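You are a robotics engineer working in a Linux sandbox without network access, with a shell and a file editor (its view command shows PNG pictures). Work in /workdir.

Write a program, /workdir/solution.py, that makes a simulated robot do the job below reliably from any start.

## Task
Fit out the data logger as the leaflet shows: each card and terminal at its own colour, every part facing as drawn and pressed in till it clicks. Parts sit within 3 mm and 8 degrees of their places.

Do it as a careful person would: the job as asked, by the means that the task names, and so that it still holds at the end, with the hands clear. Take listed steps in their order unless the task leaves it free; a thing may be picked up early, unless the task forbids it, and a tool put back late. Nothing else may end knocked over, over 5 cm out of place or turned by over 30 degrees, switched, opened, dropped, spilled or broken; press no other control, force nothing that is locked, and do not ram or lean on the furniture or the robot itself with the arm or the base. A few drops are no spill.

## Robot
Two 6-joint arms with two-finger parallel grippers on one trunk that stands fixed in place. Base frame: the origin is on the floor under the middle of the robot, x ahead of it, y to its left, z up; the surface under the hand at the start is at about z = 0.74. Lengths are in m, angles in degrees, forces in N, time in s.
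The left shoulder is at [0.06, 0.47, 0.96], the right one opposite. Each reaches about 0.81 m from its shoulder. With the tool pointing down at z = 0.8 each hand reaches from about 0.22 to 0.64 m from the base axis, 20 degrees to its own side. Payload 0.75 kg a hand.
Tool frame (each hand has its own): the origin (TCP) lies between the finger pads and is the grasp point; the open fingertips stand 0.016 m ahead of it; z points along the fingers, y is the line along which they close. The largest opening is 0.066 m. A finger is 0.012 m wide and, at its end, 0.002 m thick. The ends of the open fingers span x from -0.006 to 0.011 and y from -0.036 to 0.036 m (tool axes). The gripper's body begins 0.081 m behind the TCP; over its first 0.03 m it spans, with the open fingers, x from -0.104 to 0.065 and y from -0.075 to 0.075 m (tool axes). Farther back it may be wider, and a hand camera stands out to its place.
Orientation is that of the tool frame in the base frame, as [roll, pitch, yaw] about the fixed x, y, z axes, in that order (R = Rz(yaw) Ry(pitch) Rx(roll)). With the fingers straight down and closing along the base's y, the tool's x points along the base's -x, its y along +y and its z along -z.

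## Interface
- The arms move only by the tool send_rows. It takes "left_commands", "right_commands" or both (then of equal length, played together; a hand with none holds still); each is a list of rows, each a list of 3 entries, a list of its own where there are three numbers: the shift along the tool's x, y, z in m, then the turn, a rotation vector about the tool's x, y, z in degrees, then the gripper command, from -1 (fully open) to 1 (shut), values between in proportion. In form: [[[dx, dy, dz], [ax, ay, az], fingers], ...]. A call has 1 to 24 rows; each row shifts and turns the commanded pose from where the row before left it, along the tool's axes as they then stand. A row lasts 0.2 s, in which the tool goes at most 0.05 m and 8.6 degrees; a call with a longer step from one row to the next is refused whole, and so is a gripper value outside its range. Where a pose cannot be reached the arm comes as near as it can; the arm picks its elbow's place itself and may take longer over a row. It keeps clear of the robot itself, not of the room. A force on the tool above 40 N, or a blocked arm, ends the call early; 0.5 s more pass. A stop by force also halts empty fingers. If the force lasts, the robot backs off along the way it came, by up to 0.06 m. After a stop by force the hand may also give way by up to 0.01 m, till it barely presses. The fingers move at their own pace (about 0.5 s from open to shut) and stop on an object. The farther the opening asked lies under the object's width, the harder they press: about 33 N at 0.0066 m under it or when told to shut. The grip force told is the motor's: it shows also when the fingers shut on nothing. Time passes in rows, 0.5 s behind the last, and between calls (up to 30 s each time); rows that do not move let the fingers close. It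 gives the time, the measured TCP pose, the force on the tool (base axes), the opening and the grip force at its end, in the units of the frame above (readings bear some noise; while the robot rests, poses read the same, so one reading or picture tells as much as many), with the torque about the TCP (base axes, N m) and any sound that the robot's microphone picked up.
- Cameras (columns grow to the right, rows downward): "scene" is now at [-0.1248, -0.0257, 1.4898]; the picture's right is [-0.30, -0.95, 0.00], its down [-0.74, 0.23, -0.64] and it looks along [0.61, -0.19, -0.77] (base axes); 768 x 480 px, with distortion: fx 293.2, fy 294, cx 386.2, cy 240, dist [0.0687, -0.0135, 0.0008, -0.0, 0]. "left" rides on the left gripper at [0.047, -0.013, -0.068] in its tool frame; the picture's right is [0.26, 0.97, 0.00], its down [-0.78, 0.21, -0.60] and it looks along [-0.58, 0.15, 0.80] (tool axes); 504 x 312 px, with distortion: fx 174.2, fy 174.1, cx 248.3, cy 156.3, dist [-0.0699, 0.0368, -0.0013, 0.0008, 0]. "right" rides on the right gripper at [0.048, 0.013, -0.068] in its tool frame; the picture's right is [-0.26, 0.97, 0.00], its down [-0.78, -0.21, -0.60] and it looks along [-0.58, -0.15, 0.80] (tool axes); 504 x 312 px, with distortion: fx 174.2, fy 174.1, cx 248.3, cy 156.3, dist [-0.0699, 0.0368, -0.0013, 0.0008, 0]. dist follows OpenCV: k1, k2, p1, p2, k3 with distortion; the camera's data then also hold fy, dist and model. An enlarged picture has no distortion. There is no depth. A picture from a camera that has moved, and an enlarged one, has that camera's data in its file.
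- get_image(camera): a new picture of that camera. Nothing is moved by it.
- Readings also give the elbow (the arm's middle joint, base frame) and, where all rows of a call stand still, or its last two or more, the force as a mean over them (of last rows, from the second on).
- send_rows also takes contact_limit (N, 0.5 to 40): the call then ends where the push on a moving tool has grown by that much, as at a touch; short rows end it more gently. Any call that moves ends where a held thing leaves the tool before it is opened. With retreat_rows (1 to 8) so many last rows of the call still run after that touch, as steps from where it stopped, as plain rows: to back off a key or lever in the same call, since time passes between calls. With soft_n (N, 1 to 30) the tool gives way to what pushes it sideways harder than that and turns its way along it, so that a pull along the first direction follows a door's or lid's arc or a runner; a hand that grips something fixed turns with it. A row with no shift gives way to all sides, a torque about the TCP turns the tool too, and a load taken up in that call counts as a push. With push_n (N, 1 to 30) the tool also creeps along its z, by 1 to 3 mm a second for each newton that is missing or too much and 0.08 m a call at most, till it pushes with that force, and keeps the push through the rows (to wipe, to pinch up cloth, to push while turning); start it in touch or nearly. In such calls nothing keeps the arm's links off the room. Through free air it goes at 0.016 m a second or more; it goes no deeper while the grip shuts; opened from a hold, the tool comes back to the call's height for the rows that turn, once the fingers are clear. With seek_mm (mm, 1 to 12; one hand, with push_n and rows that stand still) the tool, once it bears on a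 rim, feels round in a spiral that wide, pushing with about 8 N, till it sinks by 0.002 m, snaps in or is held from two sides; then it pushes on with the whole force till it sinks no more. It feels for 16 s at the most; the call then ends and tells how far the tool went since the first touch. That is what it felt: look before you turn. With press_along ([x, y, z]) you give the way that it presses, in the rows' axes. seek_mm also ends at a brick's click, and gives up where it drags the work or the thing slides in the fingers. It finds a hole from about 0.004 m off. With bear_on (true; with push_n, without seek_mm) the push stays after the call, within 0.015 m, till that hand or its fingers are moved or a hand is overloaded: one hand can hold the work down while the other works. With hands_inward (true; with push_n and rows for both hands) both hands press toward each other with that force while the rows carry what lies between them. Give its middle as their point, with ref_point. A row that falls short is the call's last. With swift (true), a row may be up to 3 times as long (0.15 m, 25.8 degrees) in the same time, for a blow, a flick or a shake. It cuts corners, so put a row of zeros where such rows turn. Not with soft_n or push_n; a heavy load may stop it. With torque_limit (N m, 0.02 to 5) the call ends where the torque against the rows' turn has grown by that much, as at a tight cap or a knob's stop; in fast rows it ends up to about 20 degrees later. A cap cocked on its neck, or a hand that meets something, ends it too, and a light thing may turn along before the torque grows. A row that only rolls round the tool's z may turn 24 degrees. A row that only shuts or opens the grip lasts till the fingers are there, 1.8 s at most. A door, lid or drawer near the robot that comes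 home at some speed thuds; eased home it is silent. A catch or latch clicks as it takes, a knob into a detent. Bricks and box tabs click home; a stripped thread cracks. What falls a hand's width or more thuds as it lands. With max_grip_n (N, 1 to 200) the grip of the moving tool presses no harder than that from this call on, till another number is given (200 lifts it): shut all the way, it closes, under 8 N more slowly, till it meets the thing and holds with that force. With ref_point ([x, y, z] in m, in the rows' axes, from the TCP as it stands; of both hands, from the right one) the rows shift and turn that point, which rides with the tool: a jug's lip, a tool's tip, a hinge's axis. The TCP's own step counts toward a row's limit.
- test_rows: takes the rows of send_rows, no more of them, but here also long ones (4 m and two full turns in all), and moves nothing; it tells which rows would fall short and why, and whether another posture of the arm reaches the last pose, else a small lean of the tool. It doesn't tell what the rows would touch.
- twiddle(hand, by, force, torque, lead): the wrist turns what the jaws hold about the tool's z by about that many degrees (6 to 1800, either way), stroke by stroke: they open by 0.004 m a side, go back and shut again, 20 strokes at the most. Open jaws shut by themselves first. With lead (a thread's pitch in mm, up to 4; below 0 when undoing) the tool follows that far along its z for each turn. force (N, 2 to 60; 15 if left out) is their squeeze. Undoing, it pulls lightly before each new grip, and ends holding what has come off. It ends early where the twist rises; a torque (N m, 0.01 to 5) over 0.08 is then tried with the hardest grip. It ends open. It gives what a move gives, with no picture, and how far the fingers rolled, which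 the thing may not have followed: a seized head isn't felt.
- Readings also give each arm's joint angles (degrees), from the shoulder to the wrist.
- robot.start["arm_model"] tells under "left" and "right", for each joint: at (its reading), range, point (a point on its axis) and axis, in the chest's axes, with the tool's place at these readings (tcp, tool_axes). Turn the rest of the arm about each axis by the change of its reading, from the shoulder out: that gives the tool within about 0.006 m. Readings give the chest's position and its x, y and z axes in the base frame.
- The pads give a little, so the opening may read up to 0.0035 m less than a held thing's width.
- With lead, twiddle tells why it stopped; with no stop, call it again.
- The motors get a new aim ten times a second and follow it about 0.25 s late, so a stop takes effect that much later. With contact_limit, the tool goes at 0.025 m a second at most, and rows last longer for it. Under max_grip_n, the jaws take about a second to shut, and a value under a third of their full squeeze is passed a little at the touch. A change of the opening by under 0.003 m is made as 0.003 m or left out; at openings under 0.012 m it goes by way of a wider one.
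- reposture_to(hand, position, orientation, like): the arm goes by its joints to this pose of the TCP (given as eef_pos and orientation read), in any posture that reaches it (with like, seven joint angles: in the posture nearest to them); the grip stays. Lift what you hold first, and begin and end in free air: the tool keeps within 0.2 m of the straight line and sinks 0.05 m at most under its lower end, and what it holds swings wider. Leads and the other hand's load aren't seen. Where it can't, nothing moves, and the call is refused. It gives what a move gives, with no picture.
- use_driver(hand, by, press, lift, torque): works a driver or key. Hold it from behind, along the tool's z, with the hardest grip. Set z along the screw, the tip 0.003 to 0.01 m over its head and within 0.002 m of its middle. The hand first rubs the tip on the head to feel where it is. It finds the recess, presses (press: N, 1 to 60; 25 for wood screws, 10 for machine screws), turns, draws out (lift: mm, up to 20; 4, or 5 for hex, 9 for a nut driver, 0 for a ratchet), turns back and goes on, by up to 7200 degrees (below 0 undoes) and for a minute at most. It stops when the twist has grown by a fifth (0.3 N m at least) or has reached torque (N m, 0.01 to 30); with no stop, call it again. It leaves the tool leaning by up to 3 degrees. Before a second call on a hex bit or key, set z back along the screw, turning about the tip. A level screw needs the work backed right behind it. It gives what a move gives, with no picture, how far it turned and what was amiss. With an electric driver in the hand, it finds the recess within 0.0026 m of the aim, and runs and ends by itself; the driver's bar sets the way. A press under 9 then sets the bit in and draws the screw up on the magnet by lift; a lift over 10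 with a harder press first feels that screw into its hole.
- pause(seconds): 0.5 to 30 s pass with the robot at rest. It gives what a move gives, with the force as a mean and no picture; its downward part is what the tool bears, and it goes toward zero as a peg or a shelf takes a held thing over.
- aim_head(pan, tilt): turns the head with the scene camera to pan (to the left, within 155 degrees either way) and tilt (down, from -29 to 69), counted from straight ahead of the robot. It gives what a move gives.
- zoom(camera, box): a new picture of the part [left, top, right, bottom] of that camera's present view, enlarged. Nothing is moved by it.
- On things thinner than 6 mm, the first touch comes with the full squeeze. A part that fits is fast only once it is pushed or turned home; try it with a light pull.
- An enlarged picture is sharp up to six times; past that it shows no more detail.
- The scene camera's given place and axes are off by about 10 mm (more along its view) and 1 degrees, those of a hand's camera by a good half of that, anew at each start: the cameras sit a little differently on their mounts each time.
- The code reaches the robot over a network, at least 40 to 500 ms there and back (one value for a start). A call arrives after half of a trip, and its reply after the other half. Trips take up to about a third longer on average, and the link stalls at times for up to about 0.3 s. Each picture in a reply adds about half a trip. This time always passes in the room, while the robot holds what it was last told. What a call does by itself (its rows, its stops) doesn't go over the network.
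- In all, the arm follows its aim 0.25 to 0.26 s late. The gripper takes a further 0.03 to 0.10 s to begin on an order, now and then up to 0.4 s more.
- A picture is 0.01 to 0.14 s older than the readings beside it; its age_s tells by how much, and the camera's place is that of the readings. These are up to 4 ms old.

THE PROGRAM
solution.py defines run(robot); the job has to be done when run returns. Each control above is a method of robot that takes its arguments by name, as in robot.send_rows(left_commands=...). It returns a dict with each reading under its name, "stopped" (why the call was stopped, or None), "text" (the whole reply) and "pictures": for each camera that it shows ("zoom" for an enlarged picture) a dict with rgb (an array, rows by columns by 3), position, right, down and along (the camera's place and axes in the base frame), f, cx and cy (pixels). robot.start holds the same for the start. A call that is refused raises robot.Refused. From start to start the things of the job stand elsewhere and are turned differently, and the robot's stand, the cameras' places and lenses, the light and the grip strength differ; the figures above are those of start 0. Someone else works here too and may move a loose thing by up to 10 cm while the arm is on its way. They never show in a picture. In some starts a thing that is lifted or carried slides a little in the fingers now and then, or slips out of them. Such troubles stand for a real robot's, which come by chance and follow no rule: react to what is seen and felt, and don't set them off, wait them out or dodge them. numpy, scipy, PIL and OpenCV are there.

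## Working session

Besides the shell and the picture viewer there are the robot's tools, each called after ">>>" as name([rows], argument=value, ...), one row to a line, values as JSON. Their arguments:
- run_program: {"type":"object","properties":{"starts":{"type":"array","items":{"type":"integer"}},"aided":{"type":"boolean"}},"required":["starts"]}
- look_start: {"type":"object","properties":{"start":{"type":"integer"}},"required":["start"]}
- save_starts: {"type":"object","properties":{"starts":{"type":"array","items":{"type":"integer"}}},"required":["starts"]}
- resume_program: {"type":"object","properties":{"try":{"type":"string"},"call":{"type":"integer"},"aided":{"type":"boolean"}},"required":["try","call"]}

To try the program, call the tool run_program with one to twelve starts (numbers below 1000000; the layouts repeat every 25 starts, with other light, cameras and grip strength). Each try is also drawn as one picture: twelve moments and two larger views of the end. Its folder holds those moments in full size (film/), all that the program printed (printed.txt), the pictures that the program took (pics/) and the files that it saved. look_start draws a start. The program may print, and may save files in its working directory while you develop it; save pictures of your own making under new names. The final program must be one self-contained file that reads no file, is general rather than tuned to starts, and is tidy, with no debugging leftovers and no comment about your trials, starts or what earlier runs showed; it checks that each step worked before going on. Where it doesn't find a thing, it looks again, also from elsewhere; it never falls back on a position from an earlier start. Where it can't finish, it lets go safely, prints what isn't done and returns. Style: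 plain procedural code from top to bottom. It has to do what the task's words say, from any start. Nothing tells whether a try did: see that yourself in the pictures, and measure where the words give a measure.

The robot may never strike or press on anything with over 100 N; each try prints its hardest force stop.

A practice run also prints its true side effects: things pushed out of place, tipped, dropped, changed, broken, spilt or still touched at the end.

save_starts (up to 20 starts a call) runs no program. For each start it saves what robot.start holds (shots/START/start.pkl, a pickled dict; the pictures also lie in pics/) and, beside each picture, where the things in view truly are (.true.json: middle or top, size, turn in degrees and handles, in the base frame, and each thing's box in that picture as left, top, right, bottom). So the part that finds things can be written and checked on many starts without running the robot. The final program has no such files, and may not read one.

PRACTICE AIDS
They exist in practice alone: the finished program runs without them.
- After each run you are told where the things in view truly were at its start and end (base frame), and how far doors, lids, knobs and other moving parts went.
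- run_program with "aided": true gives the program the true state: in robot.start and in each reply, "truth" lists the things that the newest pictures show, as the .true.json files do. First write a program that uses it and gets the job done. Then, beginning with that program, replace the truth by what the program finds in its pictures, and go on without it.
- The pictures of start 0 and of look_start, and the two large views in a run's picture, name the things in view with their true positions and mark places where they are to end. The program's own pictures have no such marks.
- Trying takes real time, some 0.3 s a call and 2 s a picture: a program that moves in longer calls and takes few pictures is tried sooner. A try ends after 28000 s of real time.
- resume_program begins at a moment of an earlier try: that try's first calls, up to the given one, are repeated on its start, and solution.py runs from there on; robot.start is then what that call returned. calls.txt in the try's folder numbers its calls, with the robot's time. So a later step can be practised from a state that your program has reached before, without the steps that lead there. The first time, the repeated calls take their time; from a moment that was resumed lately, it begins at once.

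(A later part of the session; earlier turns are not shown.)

```bash
cd /workdir; cat src/a_shapes.py src/b_things.py
```

```text
"""Fits out the data logger: four cards, the retainer, the radio and three terminals.

Every thing is known by its shape and is found by laying that shape's edges on the cameras' pictures. A planner
chooses the hand and the grip, and sets a part down on the way where no single grip serves. Lengths are in mm,
angles in degrees, poses are 4 x 4 matrices in the base frame.
"""
import cv2
import numpy as np
from numpy.linalg import inv, norm
from scipy.spatial.transform import Rotation

RANDOM = np.random.default_rng(0)


# ---------------------------------------------------------------- poses

def pose(R=np.eye(3), p=(0, 0, 0)):
    T = np.tile(np.eye(4), np.shape(R)[:-2] + (1, 1))
    T[..., :3, :3] = R
    T[..., :3, 3] = p
    return T


def shift(x=0.0, y=0.0, z=0.0):
    return pose(p=(x, y, z))


def spin(axis, angle):
    """A turn, or many, about one coordinate axis."""
    a = np.radians(angle)
    i, j = (axis + 1) % 3, (axis + 2) % 3
    T = np.tile(np.eye(4), np.shape(a) + (1, 1))
    T[..., i, i] = T[..., j, j] = np.cos(a)
    T[..., j, i], T[..., i, j] = np.sin(a), -np.sin(a)
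    return T


def turn_of(T):
    return Rotation.from_matrix(T[..., :3, :3]).as_rotvec(degrees=True)


def nudged(T, x, pivot):
    """T shifted by x[:3] and turned by x[3:] about the pivot, for one x or many."""
    R = Rotation.from_rotvec(x[..., 3:], degrees=True).as_matrix()
    return pose(R, pivot + x[..., :3] - R @ pivot) @ T


def apply(T, P):
    P = np.asarray(P, float)
    moved_points = P @ np.swapaxes(T[..., :3, :3], -1, -2)
    return moved_points + (T[..., None, :3, 3] if T.ndim > 2 and P.ndim > 1 else T[..., :3, 3])


def unit(v):
    return v / np.maximum(norm(v, axis=-1, keepdims=True), 1e-12)


def doubt(sizes, axes=np.eye(4)):
    """The covariance of a shift and a turn that are uncertain by these sizes along the given axes."""
    R = np.kron(np.eye(2), axes[:3, :3])
    return R @ np.diag(np.square(sizes)) @ R.T


# ---------------------------------------------------------------- shapes

def ring(x0, x1, y0, y1, z, r=0.0):
    """A rectangle at height z, anticlockwise, with corners of radius r."""
    if r == 0:
        return np.array([[x1, y1, z], [x0, y1, z], [x0, y0, z], [x1, y0, z]], float)
    corners = [(x1 - r, y1 - r), (x0 + r, y1 - r), (x0 + r, y0 + r), (x1 - r, y0 + r)]
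    return np.array([[x + r * np.cos(a), y + r * np.sin(a), z] for k, (x, y) in enumerate(corners)
                     for a in np.radians(90 * k + np.arange(0, 91, 30))])


def circle(x, y, z, r):
    a = np.radians(np.arange(0, 360, 22.5))
    return np.c_[x + r * np.cos(a), y + r * np.sin(a), np.full(len(a), z)]


def loft(*rings):
    """A convex solid through rings of equally many corners, given from the bottom up."""
    V = np.array(rings, float)
    W = np.roll(V, -1, 1)
    side = unit(np.cross(W[1:] - V[:-1], V[1:] - W[:-1]))
    caps = unit(np.cross(V, W).sum(1)[[0, -1]]) * [[-1], [1]]
    n = V.shape[1]
    around = np.concatenate([np.tile(caps[0], (1, n, 1)), side, np.tile(caps[1], (1, n, 1))])
    edges = np.concatenate([np.stack([V, W, around[:-1], around[1:]], 2).reshape(-1, 4, 3),
                            np.stack([V[:-1], V[1:], np.roll(side, 1, 1), side], 2).reshape(-1, 4, 3)])
    normals = np.r_[side.reshape(-1, 3), caps]
    corners = V.reshape(-1, 3)
    return dict(edges=edges, sharp=(edges[:, 2] * edges[:, 3]).sum(1) < 0.8, corners=corners,
                planes=np.c_[normals, -(normals @ corners.T).max(1)])


def box(x0, x1, y0, y1, z0, z1, r=0.0):
    return loft(ring(x0, x1, y0, y1, z0, r), ring(x0, x1, y0, y1, z1, r))


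def rod(x, y, r, z0, z1):
    return loft(circle(x, y, z0, r), circle(x, y, z1, r))


def pebble(x0, x1, y0, y1, z0, z1, r):
    """A box with all its edges rounded."""
    steps = [(r - r * np.sin(a), r - r * np.cos(a)) for a in np.radians([10, 37, 63, 90])]
    levels = [(z0 + dz, e) for e, dz in steps] + [(z1 - dz, e) for e, dz in steps[::-1]]
    return loft(*[ring(x0 + e, x1 - e, y0 + e, y1 - e, z, r - e) for z, e in levels])


def line(points, normal=(0, 0, 1)):
    """A line through the points that is seen from the side of the normal and hides nothing."""
    V = np.array(points, float)
    n = np.tile(normal, (len(V) - 1, 1))
    return dict(edges=np.stack([V[:-1], V[1:], n, n], 1), sharp=np.ones(len(n), bool), corners=V, planes=None)


def mark(outline):
    return line(np.r_[outline, outline[:1]])


def moved(shapes, T):
    out = []
    for s in shapes:
        edges = s['edges'] @ T[:3, :3].T
        edges[:, :2] += T[:3, 3]
        planes = None if s['planes'] is None else s['planes'] @ inv(T)
        out.append(dict(s, edges=edges, corners=apply(T, s['corners']), planes=planes))
    return out


def wall(x0, x1, y0, y1, z0, z1, cut_x, cut_y):
    """A box whose top is bevelled at x1 and at y0."""
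    return loft(ring(x0, x1, y0, y1, z0), ring(x0, x1, y0, y1, z1 - cut_x - cut_y),
                ring(x0, x1 - cut_x, y0 + cut_y, y1, z1))


def pocket(x, y, hx, hy, thick, z0, z1, lead, cheek=None):
    """Walls with a lead-in round an opening of half sizes hx, hy; with cheek, the long sides are only stubs."""
    spans = [(-hx, hx)] if cheek is None else [(-hx, cheek - hx), (hx - cheek, hx)]
    walls = [wall(-hx - thick, -hx, -hy - thick, hy + thick, z0, z1, lead, 0)]
    walls += [wall(a, b, hy, hy + thick, z0, z1, 0, lead) for a, b in spans]
    return moved(walls + moved(walls, spin(2, 180)), shift(x, y))


# ---------------------------------------------------------------- the things of the job
# The chassis' frame has its origin on the jig under the middle of the chassis, x to the rear and y to the left.

TABLE = 740.0
JIG = 8.0
BOARD = 21.6
SLOTS = {'power card': 62, 'processor card': 34, 'input card': 6, 'memory card': -22}
RACK = {'input card': 142, 'power card': 182, 'memory card': 222, 'processor card': 262}
SOCKETS = {'two way terminal': (2, 62), 'three way terminal': (3, 18), 'four way terminal': (4, -34)}
COLOURS = {'power card': (170, 40, 35), 'processor card': (85, 45, 140), 'input card': (45, 130, 60),
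           'memory card': (215, 170, 40), 'two way terminal': (215, 105, 35), 'three way terminal': (75, 175, 80),
           'four way terminal': (150, 150, 150), 'card retainer': (150, 150, 150), 'radio module': (35, 80, 160)}


def fixture_shapes():
    """The jig with its rack, and the empty chassis on it."""
    shapes = [box(-128, 111.5, -300, 300, -JIG, 0, 10), box(-68, 68, -100, 100, 0, 20, 5),
              box(-65, 65, -96.5, 96.5, 20, BOARD, 4), box(-47, -37, -81, -71, BOARD, 23)]
    rim = [box(-72.5, -69.5, -104.4, 104.4, 0, 4.2), box(-69.5, 69.5, -104.4, -101.4, 0, 4.2)]
    shapes += rim + moved(rim, spin(2, 180))
    shapes += [mark(circle(x, y, BOARD, 2.4)) for x in (-59, 59) for y in (-91, 91)]
    for y in SLOTS.values():
        shapes += [box(-29, -21, y - 8, y + 8, BOARD, 22.6)] + pocket(30, y, 15.5, 1.3, 3, BOARD, 28.6, 1.2)
        shapes += pocket(20, y, 35.25, 1.3, 4, BOARD, 51.7, 2, 4.75)
    for y in RACK.values():
        shapes += pocket(0, y, 35.25, 1.3, 4, 0, 22, 2, 4.75)
    for y in (86, -46):
        shapes += [rod(44, y, 5, BOARD, 82.1), loft(circle(44, y, 82.1, 2.5), circle(44, y, 88.3, 2.5),
                                                    circle(44, y, 89.3, 1.5))]
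    for ways, y in SOCKETS.values():
        shapes += pocket(-50, y, 6.4, 3.75 * ways + 0.4, 2, BOARD, 29.3, 1)
    return shapes + pocket(28, -76, 15.4, 10.4, 2, BOARD, 26.8, 1)


def grips_across(axis, width, points, cost=0.0):
    """Tool poses in a part's frame that close along its x or y with the fingertips at one of the points."""
    return [(shift(*p) @ spin(2, 90 * (1 - axis)) @ spin(1, angle) @ spin(2, flip) @ shift(-2.6, 0, -16), width, cost)
            for p in points for angle in range(0, 360, 6) for flip in (0, 180)]


def resting(shapes, middle, up):
    """The pose in which a part lies on the plane z = 0 with that side up and its middle over the origin."""
    T = pose(Rotation.align_vectors([[0, 0, 1]], [unit(np.array(up, float))])[0].as_matrix()) @ shift(*-middle)
    return shift(z=-min(apply(T, s['corners'])[:, 2].min() for s in shapes)) @ T


def make_part(name, shapes, middle, homes, depth, grips, ups, presses, twins=(), spots=()):
    """homes: where it may end. depth: how far it goes in. ups: the sides that can lie up, the steady ones first.
    presses: where a finger presses it home. twins: turns that leave its outline the same. spots: its dark holes."""
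    middle = np.array(middle, float)
    return dict(name=name, shapes=shapes, middle=middle, homes=homes, depth=depth, presses=presses, spots=spots,
                grips=np.array([g[0] for g in grips]), widths=np.array([g[1] for g in grips]),
                costs=np.array([g[2] for g in grips]), rests=[resting(shapes, middle, up) for up in ups],
                twins=[shift(*middle) @ T @ shift(*-middle) for T in [np.eye(4), *twins]],
                colour=np.array(COLOURS[name], float), T=None, done=False)


def make_card(name):
    shapes = [box(-35, 35, -0.8, 0.8, 5.4, 60), box(-5, 25, -0.8, 0.8, 0, 5.4), pebble(-28, 4, -7, 7, 56, 74, 2),
              mark(ring(-25.5, 1.5, -4, 4, 74.1))]
    grips = grips_across(1, 14, [(-6, 0, 62)]) + grips_across(0, 32, [(-12, 0, 66)], 3.0)
    return make_part(name, shapes, (-4, 0, 48), [shift(20, SLOTS[name], BOARD)], 30.1, grips,
                     [(0, 1, 0.1), (0, -1, 0.1)], [(-4, 0, 74)])


def make_retainer():
    holes = [mark(circle(0, y, 10, 2.7)) for y in (-66, 66)]
    shapes = [box(-7, 7, -73, 73, 0, 10, 3)] + holes + moved(holes, shift(z=10) @ spin(1, 180))
    turns = [np.eye(4)] + [shift(z=5) @ spin(axis, 180) @ shift(z=-5) for axis in range(3)]
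    grips = sum((grips_across(0, 14, [(0, y, 5)], (y / 45) ** 2) for y in (-56, -40, -20, 0, 20, 40, 56)), [])
    return make_part('card retainer', shapes, (0, 0, 5), [shift(44, 20, 82.1) @ T for T in turns], 7.2, grips,
                     [(0, 0, 1), (1, 0, 0)], [(0, -55, 10), (0, 55, 10)])


def make_radio():
    antenna = loft(circle(11, 0, 24.2, 2.9), circle(11, 0, 25.7, 3.9), circle(11, 0, 47, 3.9), circle(11, 0, 48.5, 2.9))
    shapes = [box(-15, 15, -10, 10, 0, 7.3), pebble(-18, 18, -12, 12, 7.3, 19.4, 2), box(-14, 4, -9, 9, 19.4, 20.4),
              rod(11, 0, 2.9, 19.4, 24.2), antenna]
    grips = grips_across(0, 36, [(0, 0, 12.5)]) + grips_across(1, 24, [(0, 0, 12.5)])
    return make_part('radio module', shapes, (0, 0, 12), [shift(28, -76, BOARD)], 5.2, grips,
                     [(0, 0, 1), (0, 1, 0), (0, -1, 0), (1, 0, 0), (-1, 0, 0)], [(-4, 0, 20.4)])


def make_terminal(name):
    ways, y = SOCKETS[name]
    w = 3.75 * ways
    shapes = [loft(ring(-5, 5, 1 - w, w - 1, 0), ring(-6, 6, -w, w, 1), ring(-6, 6, -w, w, 19)), box(-4, 6, -w, w, 19, 23)]
    places = 7.5 * np.arange(ways) - w + 3.75
    grips = grips_across(1, 2 * w, [(0, 0, 14)]) + grips_across(0, 12, [(0, 0, 14)], 0.5)
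    return make_part(name, shapes, (0, 0, 11.5), [shift(-50, y, BOARD)], 7.7, grips,
                     [(0, 0, 1), (1, 0, 0), (-1, 0, 0), (0, 1, 0), (0, -1, 0), (0, 0, -1)], [(1, 0, 23)])


FIXTURE = fixture_shapes()
PARTS = [make_card(name) for name in reversed(SLOTS)] + [make_retainer(), make_radio()]
PARTS += [make_terminal(name) for name in SOCKETS]
WORLD = {'chassis': None, 'scene': np.eye(4)}


def standing_shapes(but=None):
    """In the chassis' frame: the fixture and those parts that stand in it."""
    shapes = list(FIXTURE)
    for part in PARTS:
        if part is not but and part.get('lodged'):
            shapes += moved(part['shapes'], inv(WORLD['chassis']) @ part['T'])
    return shapes


def loose_shapes(but=None):
    return [s for part in PARTS if part is not but and part['T'] is not None and not part.get('lodged')
            for s in moved(part['shapes'], part['T'])]
```

```bash
cd /workdir; cat src/c_vision.py src/d_arms.py
```

```text
# ---------------------------------------------------------------- laying shapes on pictures

def camera_pose(picture):
    axes = np.c_[picture['right'], picture['down'], picture['along']]
    return pose(Rotation.from_matrix(axes).as_matrix(), np.array(picture['position']) * 1000)


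def make_view(picture, T, cover=()):
    """An enlarged picture, taken from T with the shapes of cover in the way, made ready for finding edges."""
    rgb = np.ascontiguousarray(picture['rgb'])
    tone = cv2.GaussianBlur(np.log(rgb.astype(np.float32) + 25), (0, 0), 0.8)
    grain = 2.0 * np.median(norm(tone[2:] - tone[:-2], axis=2)) + 0.01
    dx, dy = cv2.Sobel(tone, cv2.CV_32F, 1, 0) / 4, cv2.Sobel(tone, cv2.CV_32F, 0, 1) / 4
    xx, xy, yy = (dx * dx).sum(2), (dx * dy).sum(2), (dy * dy).sum(2)
    flow = np.dstack([xx - yy, 2 * xy]) / (xx + yy + (2 * grain) ** 2)[..., None]
    return dict(rgb=rgb, tone=tone, grain=grain, flow=flow.astype(np.float32), T=T, cover=list(cover),
                f=float(picture['f']), c=np.array([picture['cx'], picture['cy']], float))


def project(view, P):
    Q = apply(inv(view['T']), P)
    return Q[..., :2] / np.maximum(Q[..., 2:], 1e-3) * view['f'] + view['c']


def inside(view, uv, margin=4):
    height, width = view['rgb'].shape[:2]
    return (uv > margin).all(-1) & (uv < [width - 1 - margin, height - 1 - margin]).all(-1)


def sample(image, uv):
    flat = uv.astype(np.float32).reshape(-1, uv.shape[-2], 2)
    out = cv2.remap(image, flat, None, cv2.INTER_LINEAR, borderMode=cv2.BORDER_REPLICATE)
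    return out.reshape(uv.shape[:-1] + image.shape[2:])


def hidden(P, eye, shapes):
    """Which of the points P lie behind or in one of the solids, seen from the eye."""
    out = np.zeros(len(P), bool)
    ray = P - eye
    length = norm(ray, axis=1)
    for s in shapes:
        if s['planes'] is None:
            continue
        low, high = s['corners'].min(0), s['corners'].max(0)
        middle = (low + high) / 2 - eye
        along = np.clip(ray @ middle / length ** 2, 0, 1)
        near = np.flatnonzero(~out & (norm(along[:, None] * ray - middle, axis=1) < norm(high - low) / 2))
        if len(near):
            a = s['planes'][:, :3] @ eye + s['planes'][:, 3] + 0.01
            b = ray[near] @ s['planes'][:, :3].T
            t = -a / np.where(np.abs(b) < 1e-9, 1e-9, b)
            out[near] = np.where(b <= -1e-9, t, 0).max(1).clip(0) < np.where(b > -1e-9, t, 1).min(1).clip(None, 1)
    return out


def edge_points(shapes, T, view, gap=5.0):
    """Points about gap pixels apart on the edges that the view shows of the shapes at T; their pixels and normals."""
    edges = np.concatenate([s['edges'] for s in shapes])
    sharp = np.concatenate([s['sharp'] for s in shapes])
    eye = apply(inv(T), view['T'][:3, 3])
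    facing = (unit(eye - edges[:, 0])[:, None] * edges[:, 2:]).sum(2)
    index = np.flatnonzero(np.where(sharp, facing.max(1) > 0.03, facing[:, 0] * facing[:, 1] < 0))
    a, b = edges[index, 0], edges[index, 1]
    steps = norm(np.cross(b - a, unit(a + b - 2 * eye)), axis=1) * view['f'] / norm((a + b) / 2 - eye, axis=1) / gap
    marks = np.arange(0.5, steps.sum())
    k = np.searchsorted(np.cumsum(steps), marks)
    part = (np.cumsum(steps)[k] - marks) / steps[k]
    P, way = a[k] + (b - a)[k] * part[:, None], unit(b - a)[k]
    uv = project(view, apply(T, P))
    keep = np.flatnonzero(inside(view, uv))
    lifted = P[keep] + 0.3 * unit(eye - P[keep])
    keep = keep[~hidden(lifted, eye, shapes) & ~hidden(apply(T, lifted), view['T'][:3, 3], view['cover'])]
    tangent = unit(project(view, apply(T, P[keep] + 0.1 * way[keep])) - uv[keep])
    view['last'] = index[k][keep], part[keep]  #D
    return P[keep], uv[keep], tangent[:, ::-1] * [1, -1]


def find_edges(view, uv, normal, reach):
    """For each point the offsets along its normal of the steps in colour near it, and how clear they are."""
    offsets = np.arange(-reach - 2, reach + 2.1, 1.0)
    across = uv[:, None] + offsets[:, None] * normal[:, None]
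    along = normal[:, None, ::-1] * [1, -1]
    profile = sum(sample(view['tone'], across + k * along) for k in (-2, -1, 0, 1, 2)) / 5
    slope = norm(profile[:, 2:] - profile[:, :-2], axis=2)
    a, b, c = slope[:, :-2], slope[:, 1:-1], slope[:, 2:]
    peak = (b >= a) & (b > c)
    place = offsets[2:-2] + np.where(peak, 0.5 * (c - a) / np.maximum(2 * b - a - c, 1e-6), 0)
    clear = peak * b ** 3 / (b ** 3 + view['grain'] ** 3)
    return place, clear * (0.5 + 0.5 * b / (b + 4 * view['grain']))


def fit(shapes, T, views, spread, pivot, x, reaches=(6, 3)):
    """Refines the nudge x of T till the shapes' edges lie on those of the views.

    Gives the nudge, the share of the edges that were found, and the information matrix."""
    prior = inv(spread)
    score, H = 0.0, prior
    for reach in reaches:
        sets = [(view, *edge_points(shapes, nudged(T, x, pivot), view)) for view in views]
        sets = [(view, P, uv, normal, *find_edges(view, uv, normal, reach)) for view, P, uv, normal in sets
                if len(P) > 8]
        if not sets:
            return x, 0.0, prior
        for blur in np.geomspace(reach / 2, max(0.8, reach / 6), 6):
            H, g, hits = prior.copy(), -prior @ x, []
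            for view, P, first, normal, place, clear in sets:
                X = apply(nudged(T, x, pivot), P)
                uv = project(view, X)
                gaps = place - ((uv - first) * normal).sum(1)[:, None]
                pulls = clear * np.exp(-0.5 * (gaps / blur) ** 2)
                total = pulls.sum(1)
                gap, weight = (pulls * gaps).sum(1) / (total + 1e-9), total / (total + 0.15) / (3 * blur ** 2)
                depth = (X - view['T'][:3, 3]) @ view['T'][:3, 2]
                d = np.c_[normal * view['f'], -((uv - view['c']) * normal).sum(1)] @ view['T'][:3, :3].T
                J = np.c_[d, np.radians(np.cross(X - pivot - x[:3], d))] / depth[:, None]
                H += J.T @ (J * weight[:, None])
                g += J.T @ (gap * weight)
                hits.append(pulls.max(1))
            x = x + np.linalg.solve(H, g)
            score = np.concatenate(hits).mean()
    return x, score, H


def doubled(normal):
    """Directions in the form of a view's flow, in which opposite ones are the same."""
    return np.c_[normal[:, 0] ** 2 - normal[:, 1] ** 2, 2 * normal[:, 0] * normal[:, 1]].astype(np.float32)


def locate(shapes, T, views, spread, pivot, count=4000):
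    """Searches the poses near T, within the covariance spread about the pivot, for the one that the views show."""
    sets = []
    for view in views:
        P, uv, normal = edge_points(shapes, T, view, 3.0)
        chosen = RANDOM.permutation(len(P))[:160]
        if len(P) > 8:
            sets.append((view, P[chosen], doubled(normal[chosen])))
    if not sets:
        return dict(T=T, x=np.zeros(6), score=0.0, H=inv(spread))
    root = np.linalg.cholesky(spread)
    view, P, _ = sets[0]
    trial = project(view, apply(nudged(T, RANDOM.normal(size=(50, 6)) @ root.T, pivot), P))
    scatter = np.median(norm(trial - np.median(trial, 0), axis=2))
    best = np.zeros((1, 6))
    for size, keep in ((1.3, 60), (0.4, 30), (0.15, count)):
        Z = best[RANDOM.integers(len(best), size=count)] + size * RANDOM.normal(size=(count, 6))
        poses, blur = nudged(T, Z @ root.T, pivot), float(np.clip(size * scatter / 6, 1.2, 8))
        merit = sum((sample(cv2.GaussianBlur(view['flow'], (0, 0), blur), project(view, apply(poses, P))) * way)
                    .sum(2).mean(1) for view, P, way in sets)
        best = Z[np.argsort(-merit * np.exp(-0.004 * (Z ** 2).sum(1)))[:keep]]
    pixels = project(sets[0][0], apply(nudged(T, best[:400] @ root.T, pivot), sets[0][1]))
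    fresh, results = np.ones(len(pixels), bool), [fit(shapes, T, views, spread, pivot, np.zeros(6))]
    while fresh.any() and len(results) < 4:
        k = fresh.argmax()
        fresh &= norm(pixels - pixels[k], axis=2).mean(1) > 3
        results.append(fit(shapes, T, views, spread, pivot, root @ best[k]))
    x, score, H = max(results, key=lambda r: r[1] - 0.001 * r[0] @ inv(spread) @ r[0])
    return dict(T=nudged(T, x, pivot), x=x, score=score, H=H)


# ---------------------------------------------------------------- the arms

SIDE = {'left': 1, 'right': -1}
LOW = np.array([-175, -104, 11.3, -175, 0, -175])
HIGH = np.array([175, 70, 178, 175, 126, 175])
STIFFNESS = np.array([6.0, 4.8, 4.0, 1.0, 2.5, 1.0])  # N m for each degree
STICTION = np.array([0.08, 0.7, 0.35, 0.0, 0.1, 0.0])
ARMS = {hand: dict(grip=-1.0, lead=np.array([0, -1.1, -0.4, 0, 0, 0]), slack=np.zeros(6), error=np.zeros(9),
                   doubt=np.diag(np.square([1.5, 1.5, 2, 2.5, 2.5, 2.5, 10, 10, 5])), held=None) for hand in SIDE}


def frames(hand, q):
    """The frames of the six joints and of the tool, for one set of joint angles or many."""
    q, s = np.asarray(q, float), SIDE[hand]
    waist = shift(60, 470 * s, 960) @ spin(2, -s * q[..., 0])
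    shoulder = waist @ spin(1, q[..., 1])
    elbow = shoulder @ shift(60, 0, 300) @ spin(1, q[..., 2])
    forearm = elbow @ shift(z=300) @ spin(2, -s * q[..., 3])
    wrist = forearm @ spin(1, q[..., 4])
    roll = wrist @ spin(2, -s * q[..., 5])
    return waist, shoulder, elbow, forearm, wrist, roll, roll @ shift(z=199.7)


def jacobian(hand, q):
    """The tool's shift and turn for each degree of each joint."""
    F, s = frames(hand, q), SIDE[hand]
    axes = np.array([-s * F[k][:3, 2] if k in (0, 3, 5) else F[k][:3, 1] for k in range(6)])
    levers = np.array([F[6][:3, 3] - F[k][:3, 3] for k in range(6)])
    return np.r_[np.radians(np.cross(axes, levers)).T, axes.T]


def solve_joints(hand, T):
    """The joint angles that put an ideal arm's tool at T; nan where that is too far."""
    s = SIDE[hand]
    d = T[..., :3, 3] - 199.7 * T[..., :3, 2] - [60, 470 * s, 960]
    upper, offset = np.hypot(60, 300), np.arctan2(60, 300)
    cosine = ((d ** 2).sum(-1) - upper ** 2 - 300 ** 2) / (600 * upper)
    bend = np.arccos(np.where(np.abs(cosine) < 1, cosine, np.nan))
    lift = np.arctan2(np.hypot(d[..., 0], d[..., 1]), d[..., 2])
    lift = lift - np.arctan2(300 * np.sin(bend), upper + 300 * np.cos(bend))
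    heading = np.arctan2(d[..., 1], d[..., 0])
    R = spin(1, -np.degrees(lift + bend)) @ spin(2, -np.degrees(heading)) @ T
    return np.degrees(np.stack([-s * heading, lift - offset, bend + offset, -s * np.arctan2(R[..., 1, 2], R[..., 0, 2]),
                                np.arccos(R[..., 2, 2].clip(-1, 1)), -s * np.arctan2(R[..., 2, 1], -R[..., 2, 0])], -1))


def tool_at(hand, q):
    """Where the tool truly is when the joints read q, by what the hand's camera has shown of the arm's errors."""
    error = ARMS[hand]['error']
    return shift(*error[6:]) @ frames(hand, q + error[:6])[6]


def joints_for(hand, T):
    """What the joints read when the tool truly is at T."""
    error = ARMS[hand]['error']
    q = solve_joints(hand, shift(*-error[6:]) @ T) - error[:6]
    return (q + 180) % 360 - 180


def tool_now(hand):
    return tool_at(hand, ARMS[hand]['q'])


def leaning(heading, lean, flip=0):
    """The tool pointing down and leaning toward the heading; with a flip of 180 its camera is on the upper side."""
    return spin(2, heading) @ spin(1, 180 - np.asarray(lean, float)) @ spin(2, flip)


def note_pose(hand, T):
    """Takes in a read pose of the tool. The farther the arm has gone, the less its known errors hold."""
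    arm = ARMS[hand]
    q = solve_joints(hand, T)
    travel = min(np.abs(q - arm.get('q', q)).max(), 40.0)
    arm['doubt'] = arm['doubt'] + np.diag(np.square([0.02, 0.03, 0.04, 0.07, 0.06, 0.07, 0.1, 0.1, 0.1])) * travel
    arm['read'], arm['q'] = T, q


def note_reply(reply):
    for hand in SIDE:
        turn = Rotation.from_euler('xyz', reply[hand + '_orientation'], degrees=True).as_matrix()
        note_pose(hand, pose(turn, np.array(reply[hand + '_eef_pos']) * 1000))
        ARMS[hand]['width'] = reply[hand + '_gripper_width'] * 1000
        ARMS[hand]['force'] = np.array(reply[hand + '_force'])
    return reply


def jump(robot, hand, q):
    """Goes by the joints to q, which also makes the commanded pose known."""
    arm = ARMS[hand]
    T = frames(hand, q + arm['lead'])[6]
    note_reply(robot.reposture_to(hand=hand, position=(T[:3, 3] / 1000).tolist(), like=np.insert(q, 2, 0).tolist(),
                                  orientation=Rotation.from_matrix(T[:3, :3]).as_euler('xyz', degrees=True).tolist()))
    arm.update(aim=T, slack=np.zeros(6))


def send(robot, hand, aims, hold=1):
    """Commands the tool through the poses, a row for each. Gives the last reply."""
    arm = ARMS[hand]
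    chain = [arm['aim'], *aims]
    chain += chain[-1:] * hold
    steps = [inv(a) @ b for a, b in zip(chain, chain[1:])]
    rows = [[(D[:3, 3] / 1000).tolist(), turn_of(D).tolist(), arm['grip']] for D in steps]
    for k in range(0, len(rows), 24):
        reply = note_reply(robot.send_rows(**{hand + '_commands': rows[k:k + 24]}))
        if reply['stopped']:
            print('  stop:', reply['stopped'])  #D
            arm.update(aim=arm['read'], slack=np.zeros(6))
            return reply
    arm['aim'] = chain[-1]
    return reply


def between(hand, a, b, pace):
    """Joint angles from a to b, a left out, so close that the tool goes less than pace and 7.5 degrees at a time."""
    T = frames(hand, np.linspace(a, b, 21))[6]
    D = inv(T[:-1]) @ T[1:]
    count = 20 * max(norm(D[:, :3, 3], axis=1).max() / pace, norm(turn_of(D), axis=1).max() / 7.5)
    return np.linspace(a, b, int(count) + 2)[1:]


def follow(robot, hand, path, pace=35.0, load=0.0):
    """Leads the joints through the path, ahead of them by their sag and stiction, ending with a downward load in N."""
    arm = ARMS[hand]
    push = -np.degrees(jacobian(hand, path[-1])[2]) * load / 1000 / STIFFNESS
    last, command, commands = arm['q'], solve_joints(hand, arm['aim']), []
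    for k, goal in enumerate(path):
        for q in between(hand, last, goal, pace):
            arm['slack'] = np.clip(arm['slack'] + 8 * (q - last), -STICTION, STICTION)
            wanted = q + arm['lead'] + (STICTION * np.sign(push) + push if load else arm['slack'])
            wanted[2] = max(wanted[2], 16.0)
            commands += list(between(hand, command, wanted, max(pace, 20.0) + 12))
            last, command = q, wanted
    return send(robot, hand, frames(hand, commands)[6])


def straight(hand, T):
    """Joint angles along the straight way from where the tool is to T, as far as the arm can follow it."""
    start = tool_now(hand)
    x = np.r_[T[:3, 3] - start[:3, 3], turn_of(T @ inv(start))]
    shares = np.linspace(0, 1, int(norm(x[:3]) / 15) + 2)[1:]
    path = joints_for(hand, nudged(start, shares[:, None] * x, start[:3, 3]))
    steps = np.abs(np.diff(np.r_[[ARMS[hand]['q']], path], axis=0)).max(1)
    good = (steps < 90) & (path > LOW).all(1) & (path < HIGH).all(1)
    return path[np.logical_and.accumulate(good)]


def glide(robot, hand, T, pace=20.0):
    """Moves the tool straight to T. Tells whether it could set out for all the way and was not stopped."""
    path = straight(hand, T)
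    if not len(path):
        return False
    return not follow(robot, hand, path, pace)['stopped'] and norm(tool_at(hand, path[-1]) - T) < 0.1


def settle(robot, hand, T, point=(0, 0, 11), within=0.7, tries=5):
    """Brings the tool to T in free air, and corrects till the point that rides with it is there."""
    arm = ARMS[hand]
    for _ in range(tries):
        if not glide(robot, hand, T):
            return False
        arm['lead'] = arm['lead'] + np.clip(joints_for(hand, T) - arm['q'], -1, 1)
        miss = (apply(tool_now(hand), point) - apply(T, point)) * [1, 1, 0.6]
        print('    miss', miss.round(1), turn_of(tool_now(hand) @ inv(T)).round(1), 'lead', arm['lead'].round(1))  #D
        if norm(miss) < within:
            break
    return norm(miss) < within + 2.5


def set_fingers(robot, hand, opening):
    """Opens the fingers to that width, or shuts them with 0. Gives the width that they have come to."""
    ARMS[hand]['grip'] = float(np.clip(1 - opening / 33, -1, 1))
    send(robot, hand, [], 4)
    return ARMS[hand]['width']


def finger_shapes(width):
    w = width / 2
    return [loft(*[ring(x0, x1, *sorted([s * (w + inner), s * (w + outer)]), z) for x0, x1, inner, outer, z in
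                   ((-28, 33, 4, 26, -52), (-22, 32, 3, 25, -35), (-3.3, 8.5, -0.7, 2.8, 17))]) for s in (-1, 1)]


def finger_outline(width):
    """The fingers' edges as their own hand's camera sees them."""
    edge = np.array([[13.7, 15.5, -15], [7.5, 1.76, 16], [7.5, 0, 16], [-2.3, 0, 16], [-18.8, 4.5, -30]])
    return [line(((edge + [0, width / 2, 0]) * [1, s, 1])[::s], (1, 0, 0)) for s in (-1, 1)]
```

```bash
cd /workdir; cat src/e_see.py src/f_plan.py src/t1.py src/dbg.py
```

```text
# ---------------------------------------------------------------- looking

LENSES = {}


def zoom(robot, camera, T, point, times):
    """An enlarged picture round the point, from the camera that is at T."""
    lens = LENSES[camera]
    Q = apply(inv(T), point)
    xy = Q[:2] / max(Q[2], 1e-3)
    r2 = min(xy @ xy, 2.0)
    middle = xy * (1 + lens['dist'][0] * r2 + lens['dist'][1] * r2 ** 2) * lens['f'] + [lens['cx'], lens['cy']]
    size = np.array(lens['rgb'].shape[1::-1])
    half = size / times / 2
    middle = np.clip(middle, half, size - half)
    return robot.zoom(camera=camera, box=np.r_[middle - half, middle + half].round().astype(int).tolist())['pictures']['zoom']


def hand_view(robot, hand, point, times):
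    """A view of the point from the hand's camera, placed where that camera is believed to be."""
    arm = ARMS[hand]
    picture = zoom(robot, hand, tool_now(hand) @ arm['mount'], point, times)
    note_pose(hand, camera_pose(picture) @ inv(arm['told']))
    return make_view(picture, tool_now(hand) @ arm['mount'], moved(finger_shapes(arm['width']), tool_now(hand)))


def find_mount(robot, hand):
    """Finds where the hand's camera really sits, from the outline of the open fingers."""
    arm = ARMS[hand]
    arm['mount'] = arm['told']
    view = dict(hand_view(robot, hand, apply(tool_now(hand), (2, 0, 5)), 1.7), T=arm['told'], cover=[])
    outline = finger_outline(arm['width'])
    P, _, normal = edge_points(outline, np.eye(4), view, 8)
    grey = view['tone'].mean(2)
    grey = cv2.GaussianBlur(np.minimum(grey, np.percentile(grey, 15) + 0.5), (0, 0), 2.5)
    shifts = np.mgrid[-20:21:2, -20:21:2, -20:21:2].reshape(3, -1).T
    uv = project(view, P + shifts[:, None])
    best = shifts[(sample(grey, uv - 5 * normal) - sample(grey, uv + 5 * normal)).mean(1).argmax()]
    x, score, _ = fit(outline, np.eye(4), [view], doubt([8, 8, 8, 0.4, 0.4, 0.4]), arm['told'][:3, 3],
                      np.r_[best, 0, 0, 0], (16, 8, 4))
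    arm['mount'] = inv(nudged(np.eye(4), x, arm['told'][:3, 3])) @ arm['told']
    print('  mount', hand, x.round(1), round(score, 2))  #D
    return score > 0.5


def scene_view(robot, point, times):
    picture = zoom(robot, 'scene', WORLD['scene'] @ WORLD['head'], point, times)
    return make_view(picture, WORLD['scene'] @ camera_pose(picture))


def find_chassis(robot):
    """Finds the chassis with the scene camera, and that camera's error from the chassis' standing level."""
    cards = [s for part in PARTS if part['name'] in RACK for s in moved(part['shapes'], shift(y=RACK[part['name']]))]
    shapes = FIXTURE + cards
    for pan, tilt in ((-3, 48), (-20, 45), (15, 45)):
        robot.aim_head(pan=pan, tilt=tilt)
        WORLD['head'] = camera_pose(robot.get_image(camera='scene')['pictures']['scene'])
        T = shift(540, 0, TABLE + JIG) @ shift(y=700 * np.tan(np.radians(pan)))
        view = scene_view(robot, T[:3, 3], 2.0)
        T = locate(shapes, T, [view], doubt([45, 70, 8, 1, 1, 6]), T[:3, 3], 25000)['T']
        views = [scene_view(robot, apply(T, (0, y, 20)), 4.5) for y in (-110, 140)]
        found = locate(shapes, T, views, doubt([5, 5, 5, 1, 1, 1]), T[:3, 3])
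        print('  chassis', found['T'][:3, 3].round(1), turn_of(found['T']).round(1), round(found['score'], 2))  #D
        if found['score'] > 0.4:
            T, eye = found['T'], WORLD['head'][:3, 3]
            tilted = Rotation.align_vectors([[0, 0, 1]], [T[:3, 2]])[0].as_rotvec(degrees=True)
            level = nudged(np.eye(4), np.r_[0, 0, 0, 0.7 * tilted], eye)
            middle = apply(level, T[:3, 3])
            WORLD['chassis'] = shift(middle[0], middle[1], TABLE + JIG) @ spin(2, turn_of(T)[2])
            WORLD['scene'] = WORLD['chassis'] @ inv(T)
            return True
    return False


def tool_doubt(hand):
    """How the tool's true pose hangs on the arm's errors, and how uncertain it therefore is."""
    arm = ARMS[hand]
    J = np.c_[jacobian(hand, arm['q'] + arm['error'][:6]), np.eye(6)[:, :3]]
    return J, J @ arm['doubt'] @ J.T + doubt([0.3, 0.3, 0.3, 0.1, 0.1, 0.1])


def take_bearings(hand, views, but=None):
    """Corrects what is known of the arm's errors by where the fixture is in the views of its camera."""
    arm = ARMS[hand]
    cover = loose_shapes(but)
    if arm['held']:
        cover += moved(arm['held']['shapes'], tool_now(hand) @ arm['hold'])
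    J, spread = tool_doubt(hand)
    found = locate(standing_shapes(but), WORLD['chassis'], [dict(v, cover=v['cover'] + cover) for v in views], spread,
                   tool_now(hand)[:3, 3], 20000 if np.trace(spread) > 150 else 3000)
    print('  bearings', hand, found['x'].round(1), round(found['score'], 2), 'prior', np.sqrt(np.diag(spread)).round(1))  #D
    if found['score'] < 0.35:
        return False
    before = tool_now(hand)
    true = WORLD['chassis'] @ inv(found['T']) @ before
    gain = arm['doubt'] @ J.T @ inv(J @ arm['doubt'] @ J.T)
    for _ in range(3):
        now = tool_now(hand)
        arm['error'] = arm['error'] + gain @ np.r_[true[:3, 3] - now[:3, 3], turn_of(true @ inv(now))]
    arm['doubt'] = arm['doubt'] - gain @ (J @ arm['doubt'] @ J.T - inv(found['H']) * 4 - doubt([0.3] * 3 + [0.15] * 3)) @ gain.T
    for view in views:
        view.update(T=true @ inv(before) @ view['T'], cover=moved(view['cover'], true @ inv(before)))
    print('    error', arm['error'].round(1))  #D
    return True


def see_held(hand, views, loose=1.0):
    """Finds how the part sits in the fingers. Tells whether it was seen."""
    arm = ARMS[hand]
    tool = tool_now(hand)
    spread = doubt([2 * loose, 0.6, 2 * loose, 1.5, 4 * loose, 1.5], tool)
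    cover = moved(standing_shapes(arm['held']), WORLD['chassis'])
    found = locate(arm['held']['shapes'], tool @ arm['hold'], [dict(v, cover=v['cover'] + cover) for v in views], spread,
                   apply(tool, (2.6, 0, 12)), 2000)
    print('  held', (tool[:3, :3].T @ found['x'].reshape(2, 3).T).T.ravel().round(1), round(found['score'], 2))  #D
    if found['score'] > 0.4:
        arm['hold'] = inv(tool) @ found['T']
    return found['score'] > 0.4


# ---------------------------------------------------------------- planning

CELL = 2.0
CORNER = np.array([0.0, -900.0])
SLICES = np.array([16, 12, 8, 4, 0, -5, -10, -16, -23, -30, -37, -45, -52])
FINGER = np.array([(np.interp(z, [-52, -35, 16], x), np.interp(z, [-52, -35, 16], y), z) for z in SLICES
                   for x in ([-27, -21, -2.3], [2.6, 2.6, 2.6], [32, 31, 7.5]) for y in ([6, 5, 0], [25, 24, 1.8])])
BODY = np.array([(x, y, z) for x in (-24, 0, 24) for y in range(-75, 76, 15) for z in (-81, -111)]
                + [(x, y, z) for x in (-55, -80, -104) for y in (-24, 0, 24) for z in (-100, -135)]
                + [(x, y, z) for x, z in ((42, -74), (54, -66), (65, -84), (45, -110)) for y in (-20, 0, 20)], float)


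def height_maps(but=None):
    """How high things stand round each place: for the fingers, for the gripper's body and for the arm."""
    chassis = WORLD['chassis']
    clutter = [box(-110, 400, -900, -385, 0, 150), box(-110, 400, 480, 900, 0, 150), box(195, 400, -900, 900, 0, 280)]
    shapes = moved(standing_shapes(but) + clutter, chassis) + loose_shapes(but) + [box(0, 185, -900, 900, 0, 835)]
    heights = np.full((900, 480), TABLE, np.float32)
    for s in sorted(shapes, key=lambda s: s['corners'][:, 2].max()):
        outline = cv2.convexHull(((s['corners'][:, :2] - CORNER) / CELL * 16).astype(np.int32))
        cv2.fillConvexPoly(heights, outline, float(s['corners'][:, 2].max()), shift=4)
    return [cv2.dilate(heights, cv2.getStructuringElement(cv2.MORPH_ELLIPSE, (n, n))) for n in (3, 9, 35)]


def above(heights, P):
    cells = ((P[..., :2] - CORNER) / CELL + 0.5).astype(int)
    return P[..., 2] - heights[cells[..., 1].clip(0, 899), cells[..., 0].clip(0, 479)]


def room(maps, hand, q, opening):
    """How far the fingers, and how far the rest of the arm, are above what lies under them, for many postures."""
    tools = tool_at(hand, q)
    P = apply(tools, np.r_[FINGER, FINGER * [1, -1, 1]])
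    P += np.repeat([0.5, -0.5], len(FINGER))[:, None] * (tools[:, :3, 1] * np.reshape(opening, (-1, 1)))[:, None]
    links = np.concatenate([apply(frames(hand, q)[3], [(0, 0, 0), (0, 0, -70), (0, 0, -140)]),
                            apply(tools, [(0, 0, -150)])], 1)
    body = np.minimum(above(maps[1], apply(tools, BODY)).min(1), above(maps[2], links).min(1) - 35)
    return above(maps[0], P).min(1), body


def strain(maps, hand, tools, openings, rise=25.0):
    """How awkward each tool pose is for the arm, coming straight down to it from rise above; inf where it won't do."""
    cost = np.full(len(tools), np.inf)
    index = np.flatnonzero(tools[:, 2, 2] < -0.3)
    q, high = joints_for(hand, tools[index]), joints_for(hand, shift(z=rise) @ tools[index])
    spare = [6, 6, 25, 8, 13, 8]
    good = ((np.minimum(q, high) > LOW + spare) & (np.maximum(q, high) < HIGH - 8) & (np.abs(q - high) < 60)).all(1)
    index, q = index[good], q[good]
    if len(index):
        openings = np.broadcast_to(openings, len(tools))[index]
        fingers, body = room(maps, hand, q, openings)
        fingers = np.minimum(fingers, room(maps, hand, q, np.maximum(openings - 10, 0))[0])
        lean = np.degrees(np.arccos(-tools[index, 2, 2].clip(-1, 1)))
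        cost[index] = np.where((fingers > 0.4) & (body > 3), (lean / 50) ** 2 + (np.maximum(62 - q[:, 2], 0) / 20) ** 2
                               + (np.maximum(30 - q[:, 4], 0) / 20) ** 2 + (np.maximum(15 - body, 0) / 12) ** 2
                               + (np.maximum(4 - fingers, 0) / 5) ** 2, np.inf)
    return cost


def grip_costs(part, maps, T, spare):
    """For each hand and each grip, the cost of holding the part at T with the fingers opening by spare."""
    tools = T @ part['grips']
    level = np.flatnonzero(np.abs(tools[:, 2, 1]) < 0.35)
    costs = np.full((2, len(tools)), np.inf)
    for k, hand in enumerate(SIDE):
        costs[k, level] = strain(maps, hand, tools[level], part['widths'][level] + spare) + part['costs'][level] / 2
    return costs.ravel()


def resting_places(part, maps):
    """Poses in which the part may be set down on the way."""
    chassis = WORLD['chassis']
    if part['name'] in RACK:
        places = [shift(y=y) for y in RACK.values()] + [shift(20, y, BOARD) for y in SLOTS.values()]
        taken = [other['T'][:3, 3] for other in PARTS if other['name'] in RACK and other['T'] is not None]
        return [chassis @ T for T in places if (norm(apply(chassis, T[:3, 3]) - taken, axis=1) > 20).all()]
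    places = []
    for x, y in ((320, 0), (330, 60), (330, -60), (340, -150), (340, -250), (340, 150)):
        for rest in part['rests'][:1 if part['name'] == 'card retainer' else 3]:
            for T in shift(x, y, TABLE) @ spin(2, np.arange(0, 360, 30)) @ rest:
                P = apply(T, np.concatenate([s['corners'] for s in part['shapes']] + [[part['middle']]]))
                if (P[:, 2] - above(maps[2], P) < TABLE + 1).all():
                    places.append(T)
    return places


def plan(part, shunned=()):
    """The first move of the best way home for the part: hand, grip, where to, and whether that is its home."""
    maps = height_maps(part)
    homes = [WORLD['chassis'] @ T for T in part['homes']]
    start = grip_costs(part, maps, part['T'], 12)
    for hand, grip in shunned:
        alike = np.abs(part['grips'] - part['grips'][grip])[:, :3, :3].max((1, 2)) < 0.3
        start[list(SIDE).index(hand) * len(alike) + np.flatnonzero(alike)] += 3
    places = list(homes)
    onward = 1.5 * np.array([grip_costs(part, maps, T, 6) for T in homes])
    if (start + onward).min() > 7:
        places += resting_places(part, maps)
        costs = np.array([grip_costs(part, maps, T, 12) for T in places[len(homes):]]).reshape(-1, len(start))
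        left = np.full(len(costs), np.inf)
        for _ in range(3):
            best = np.r_[onward, costs + left[:, None]].min(0)
            left = 5 + (costs + best).min(1)
        onward = np.r_[onward, costs + left[:, None]]
    total = start + onward
    place, choice = np.unravel_index(total.argmin(), total.shape)
    print('  plan', part['name'], total.min().round(1), start[choice].round(1), 'home' if place < len(homes) else places[place][:3, 3].round())  #D
    if np.isinf(total.min()):
        return None
    side, grip = divmod(choice, len(part['grips']))
    return list(SIDE)[side], grip, places[place], place < len(homes)


def travel(robot, hand, T):
    """Takes the tool to T over whatever stands in the way. Tells whether it got there."""
    arm = ARMS[hand]
    start, goal, maps = arm['q'], joints_for(hand, T), height_maps(arm['held'])
    if not ((goal > LOW) & (goal < HIGH)).all():
        return False
    routes = []
    for lift in (0, 5, 10, 16, 24, 34, 46):
        up = np.array([0, lift, 0, 0, 0, 0])
        route = [start, start - up, goal - up, goal]
        q = np.concatenate([between(hand, a, b, 8) for a, b in zip(route, route[1:])])
        clear = np.minimum(*room(maps, hand, q, arm['width']))
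        if arm['held']:
            P = np.concatenate([s['corners'] for s in arm['held']['shapes']] + [[arm['held']['middle']]])
            clear = np.minimum(clear, above(maps[1], apply(tool_at(hand, q) @ arm['hold'], P)).min(1))
        way = np.cumsum(norm(np.diff(tool_at(hand, np.r_[[start], q])[:, :3, 3], axis=0), axis=1))
        wanted = np.minimum(35, np.minimum(clear[0] + way / 3, clear[-1] + (way[-1] - way) / 3) - 4)
        routes.append((min((clear - wanted).min(), 0), -lift, route[1:] if lift else [goal]))
    shortfall, lift, route = max(routes, key=lambda r: r[:2])
    print('  travel', hand, goal.round(), 'lift', -lift, 'short', round(shortfall, 1))  #D
    if shortfall < -25 or follow(robot, hand, route)['stopped']:
        return False
    arm['lead'] = arm['lead'] + np.clip(goal - arm['q'], -1, 1)
    return np.abs(goal - arm['q']).max() < 8


def park(robot, hand):
    return travel(robot, hand, shift(310, 480 * SIDE[hand], 1030) @ leaning(0, 0))


def wake(robot):
    note_reply(robot.start)
    LENSES.update(robot.start['pictures'])
    for hand, arm in ARMS.items():
        arm['told'] = inv(arm['read']) @ camera_pose(robot.start['pictures'][hand])
        jump(robot, hand, joints_for(hand, shift(310, 480 * SIDE[hand], 1030) @ leaning(0, 0)))
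        find_mount(robot, hand)
    find_chassis(robot)
    for part in PARTS:
        if part['name'] in RACK:
            part.update(T=WORLD['chassis'] @ shift(y=RACK[part['name']]), lodged=True)


def run(robot):
    wake(robot)
    C = WORLD['chassis']
    hand = 'left'; arm = ARMS[hand]
    travel(robot, hand, C @ shift(-30, 150, 190) @ leaning(-20, 45, 180))
    take_bearings(hand, [hand_view(robot, hand, apply(C, (0, 100, 20)), 1.5)])
    for part in PARTS[3], PARTS[2]:
        hand, grip, place, home = plan(part)
        G = part['grips'][grip]; print(hand, G.round(2))
        set_fingers(robot, hand, 28)
        travel(robot, hand, shift(z=40) @ part['T'] @ G)
        take_bearings(hand, [hand_view(robot, hand, apply(part['T'], (0, 0, 40)), 1.7)])
        settle(robot, hand, shift(z=20) @ part['T'] @ G)
        settle(robot, hand, part['T'] @ G)
        take_bearings(hand, [hand_view(robot, hand, apply(part['T'], (0, 0, 50)), 1.7)])
        settle(robot, hand, part['T'] @ G)
        print('width', set_fingers(robot, hand, 0), arm['force'])
        arm.update(held=part, hold=inv(tool_now(hand)) @ part['T']); part['lodged'] = False
        views = [hand_view(robot, hand, apply(part['T'], (0, 0, 50)), 1.7)]
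        take_bearings(hand, views, part); see_held(hand, views)
        print('card', (inv(C) @ tool_now(hand) @ arm['hold'])[:3, 3], turn_of(inv(C) @ tool_now(hand) @ arm['hold']))
        for z in (12, 25, 45):
            glide(robot, hand, shift(z=z) @ part['T'] @ inv(arm['hold'])); print('lift', arm['force'], arm['width'], (tool_now(hand) @ arm['hold'] - part['T'])[:3, 3])
        travel(robot, hand, shift(z=62) @ place @ inv(arm['hold']))
        for z in (45, 33, 33):
            views = [hand_view(robot, hand, apply(tool_now(hand) @ arm['hold'], (0, 0, 35)), 1.7)]
            take_bearings(hand, views, part); see_held(hand, views)
            settle(robot, hand, shift(z=z) @ place @ inv(arm['hold']), arm['hold'][:3, 3])
        for z in (24, 18, 10, 5, 0):
            glide(robot, hand, shift(z=z) @ place @ inv(arm['hold']), 5)
            D = inv(place) @ tool_now(hand) @ arm['hold']; print('down', z, arm['force'], D[:3, 3], turn_of(D))
        for load in (0, 5, 10, 15, 20, 25, 30):
            reply = follow(robot, hand, [arm['q']], load=load)
            D = inv(place) @ tool_now(hand) @ arm['hold']; print('load', load, arm['force'], D[:3, 3], turn_of(D), arm['width'], [(k, v) for k, v in reply.items() if 'sound' in k or 'heard' in k])
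            if 'click' in reply['text']:
                print(reply['text']); print(reply.keys()); break
        follow(robot, hand, [arm['q']])
        views = [hand_view(robot, hand, apply(tool_now(hand) @ arm['hold'], (0, 0, 35)), 1.7)]
        take_bearings(hand, views, part); see_held(hand, views)
        D = inv(place) @ tool_now(hand) @ arm['hold']; print('seated', arm['force'], D[:3, 3], turn_of(D))
        set_fingers(robot, hand, 21)
        part.update(T=place, lodged=True); arm['held'] = None
        glide(robot, hand, shift(z=40) @ tool_now(hand))
    park(robot, hand)


# ---- dev hooks
import pickle, time, sys
np.set_printoptions(precision=2, suppress=True, linewidth=200)
LOG = []
VIEWS = {}
_locate = locate
_make_view = make_view
def make_view(picture, T, cover=()):
    v = _make_view(picture, T, cover); v['id'] = len(VIEWS); VIEWS[v['id']] = {k: picture[k] for k in ('rgb', 'f', 'cx', 'cy')}
    return v
def _slim(shapes):
    return [dict(s, edges=s['edges'].astype(np.float32)) for s in shapes]
def locate(shapes, T, views, spread, pivot, *a, **k):
    r = _locate(shapes, T, views, spread, pivot, *a, **k)
    LOG.append(dict(by=sys._getframe(1).f_code.co_name, T=T, spread=spread, pivot=pivot, r=r, args=a,
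                    views=[dict(id=v['id'], T=v['T'], uv0=edge_points(shapes, T, v, 4)[1].astype(np.float32), uv=edge_points(shapes, r['T'], v, 3)[1].astype(np.float32)) for v in views]))
    print('   [%d]' % (len(LOG) - 1), end='')
    return r
_run = run
def run(robot):
    t = time.process_time()
    try:
        _run(robot)
    finally:
        for v in VIEWS.values():
            v['rgb'] = cv2.imencode('.jpg', v['rgb'], [cv2.IMWRITE_JPEG_QUALITY, 97, cv2.IMWRITE_JPEG_SAMPLING_FACTOR, cv2.IMWRITE_JPEG_SAMPLING_FACTOR_444])[1]
        pickle.dump(dict(LOG=LOG, VIEWS=VIEWS, EXTRA=globals().get('EXTRA'), WORLD=WORLD), open('log.pkl', 'wb'))
        print('cpu', round(time.process_time() - t), 'pictures', len(VIEWS))
        print(' ' * 3500 + '.')
```

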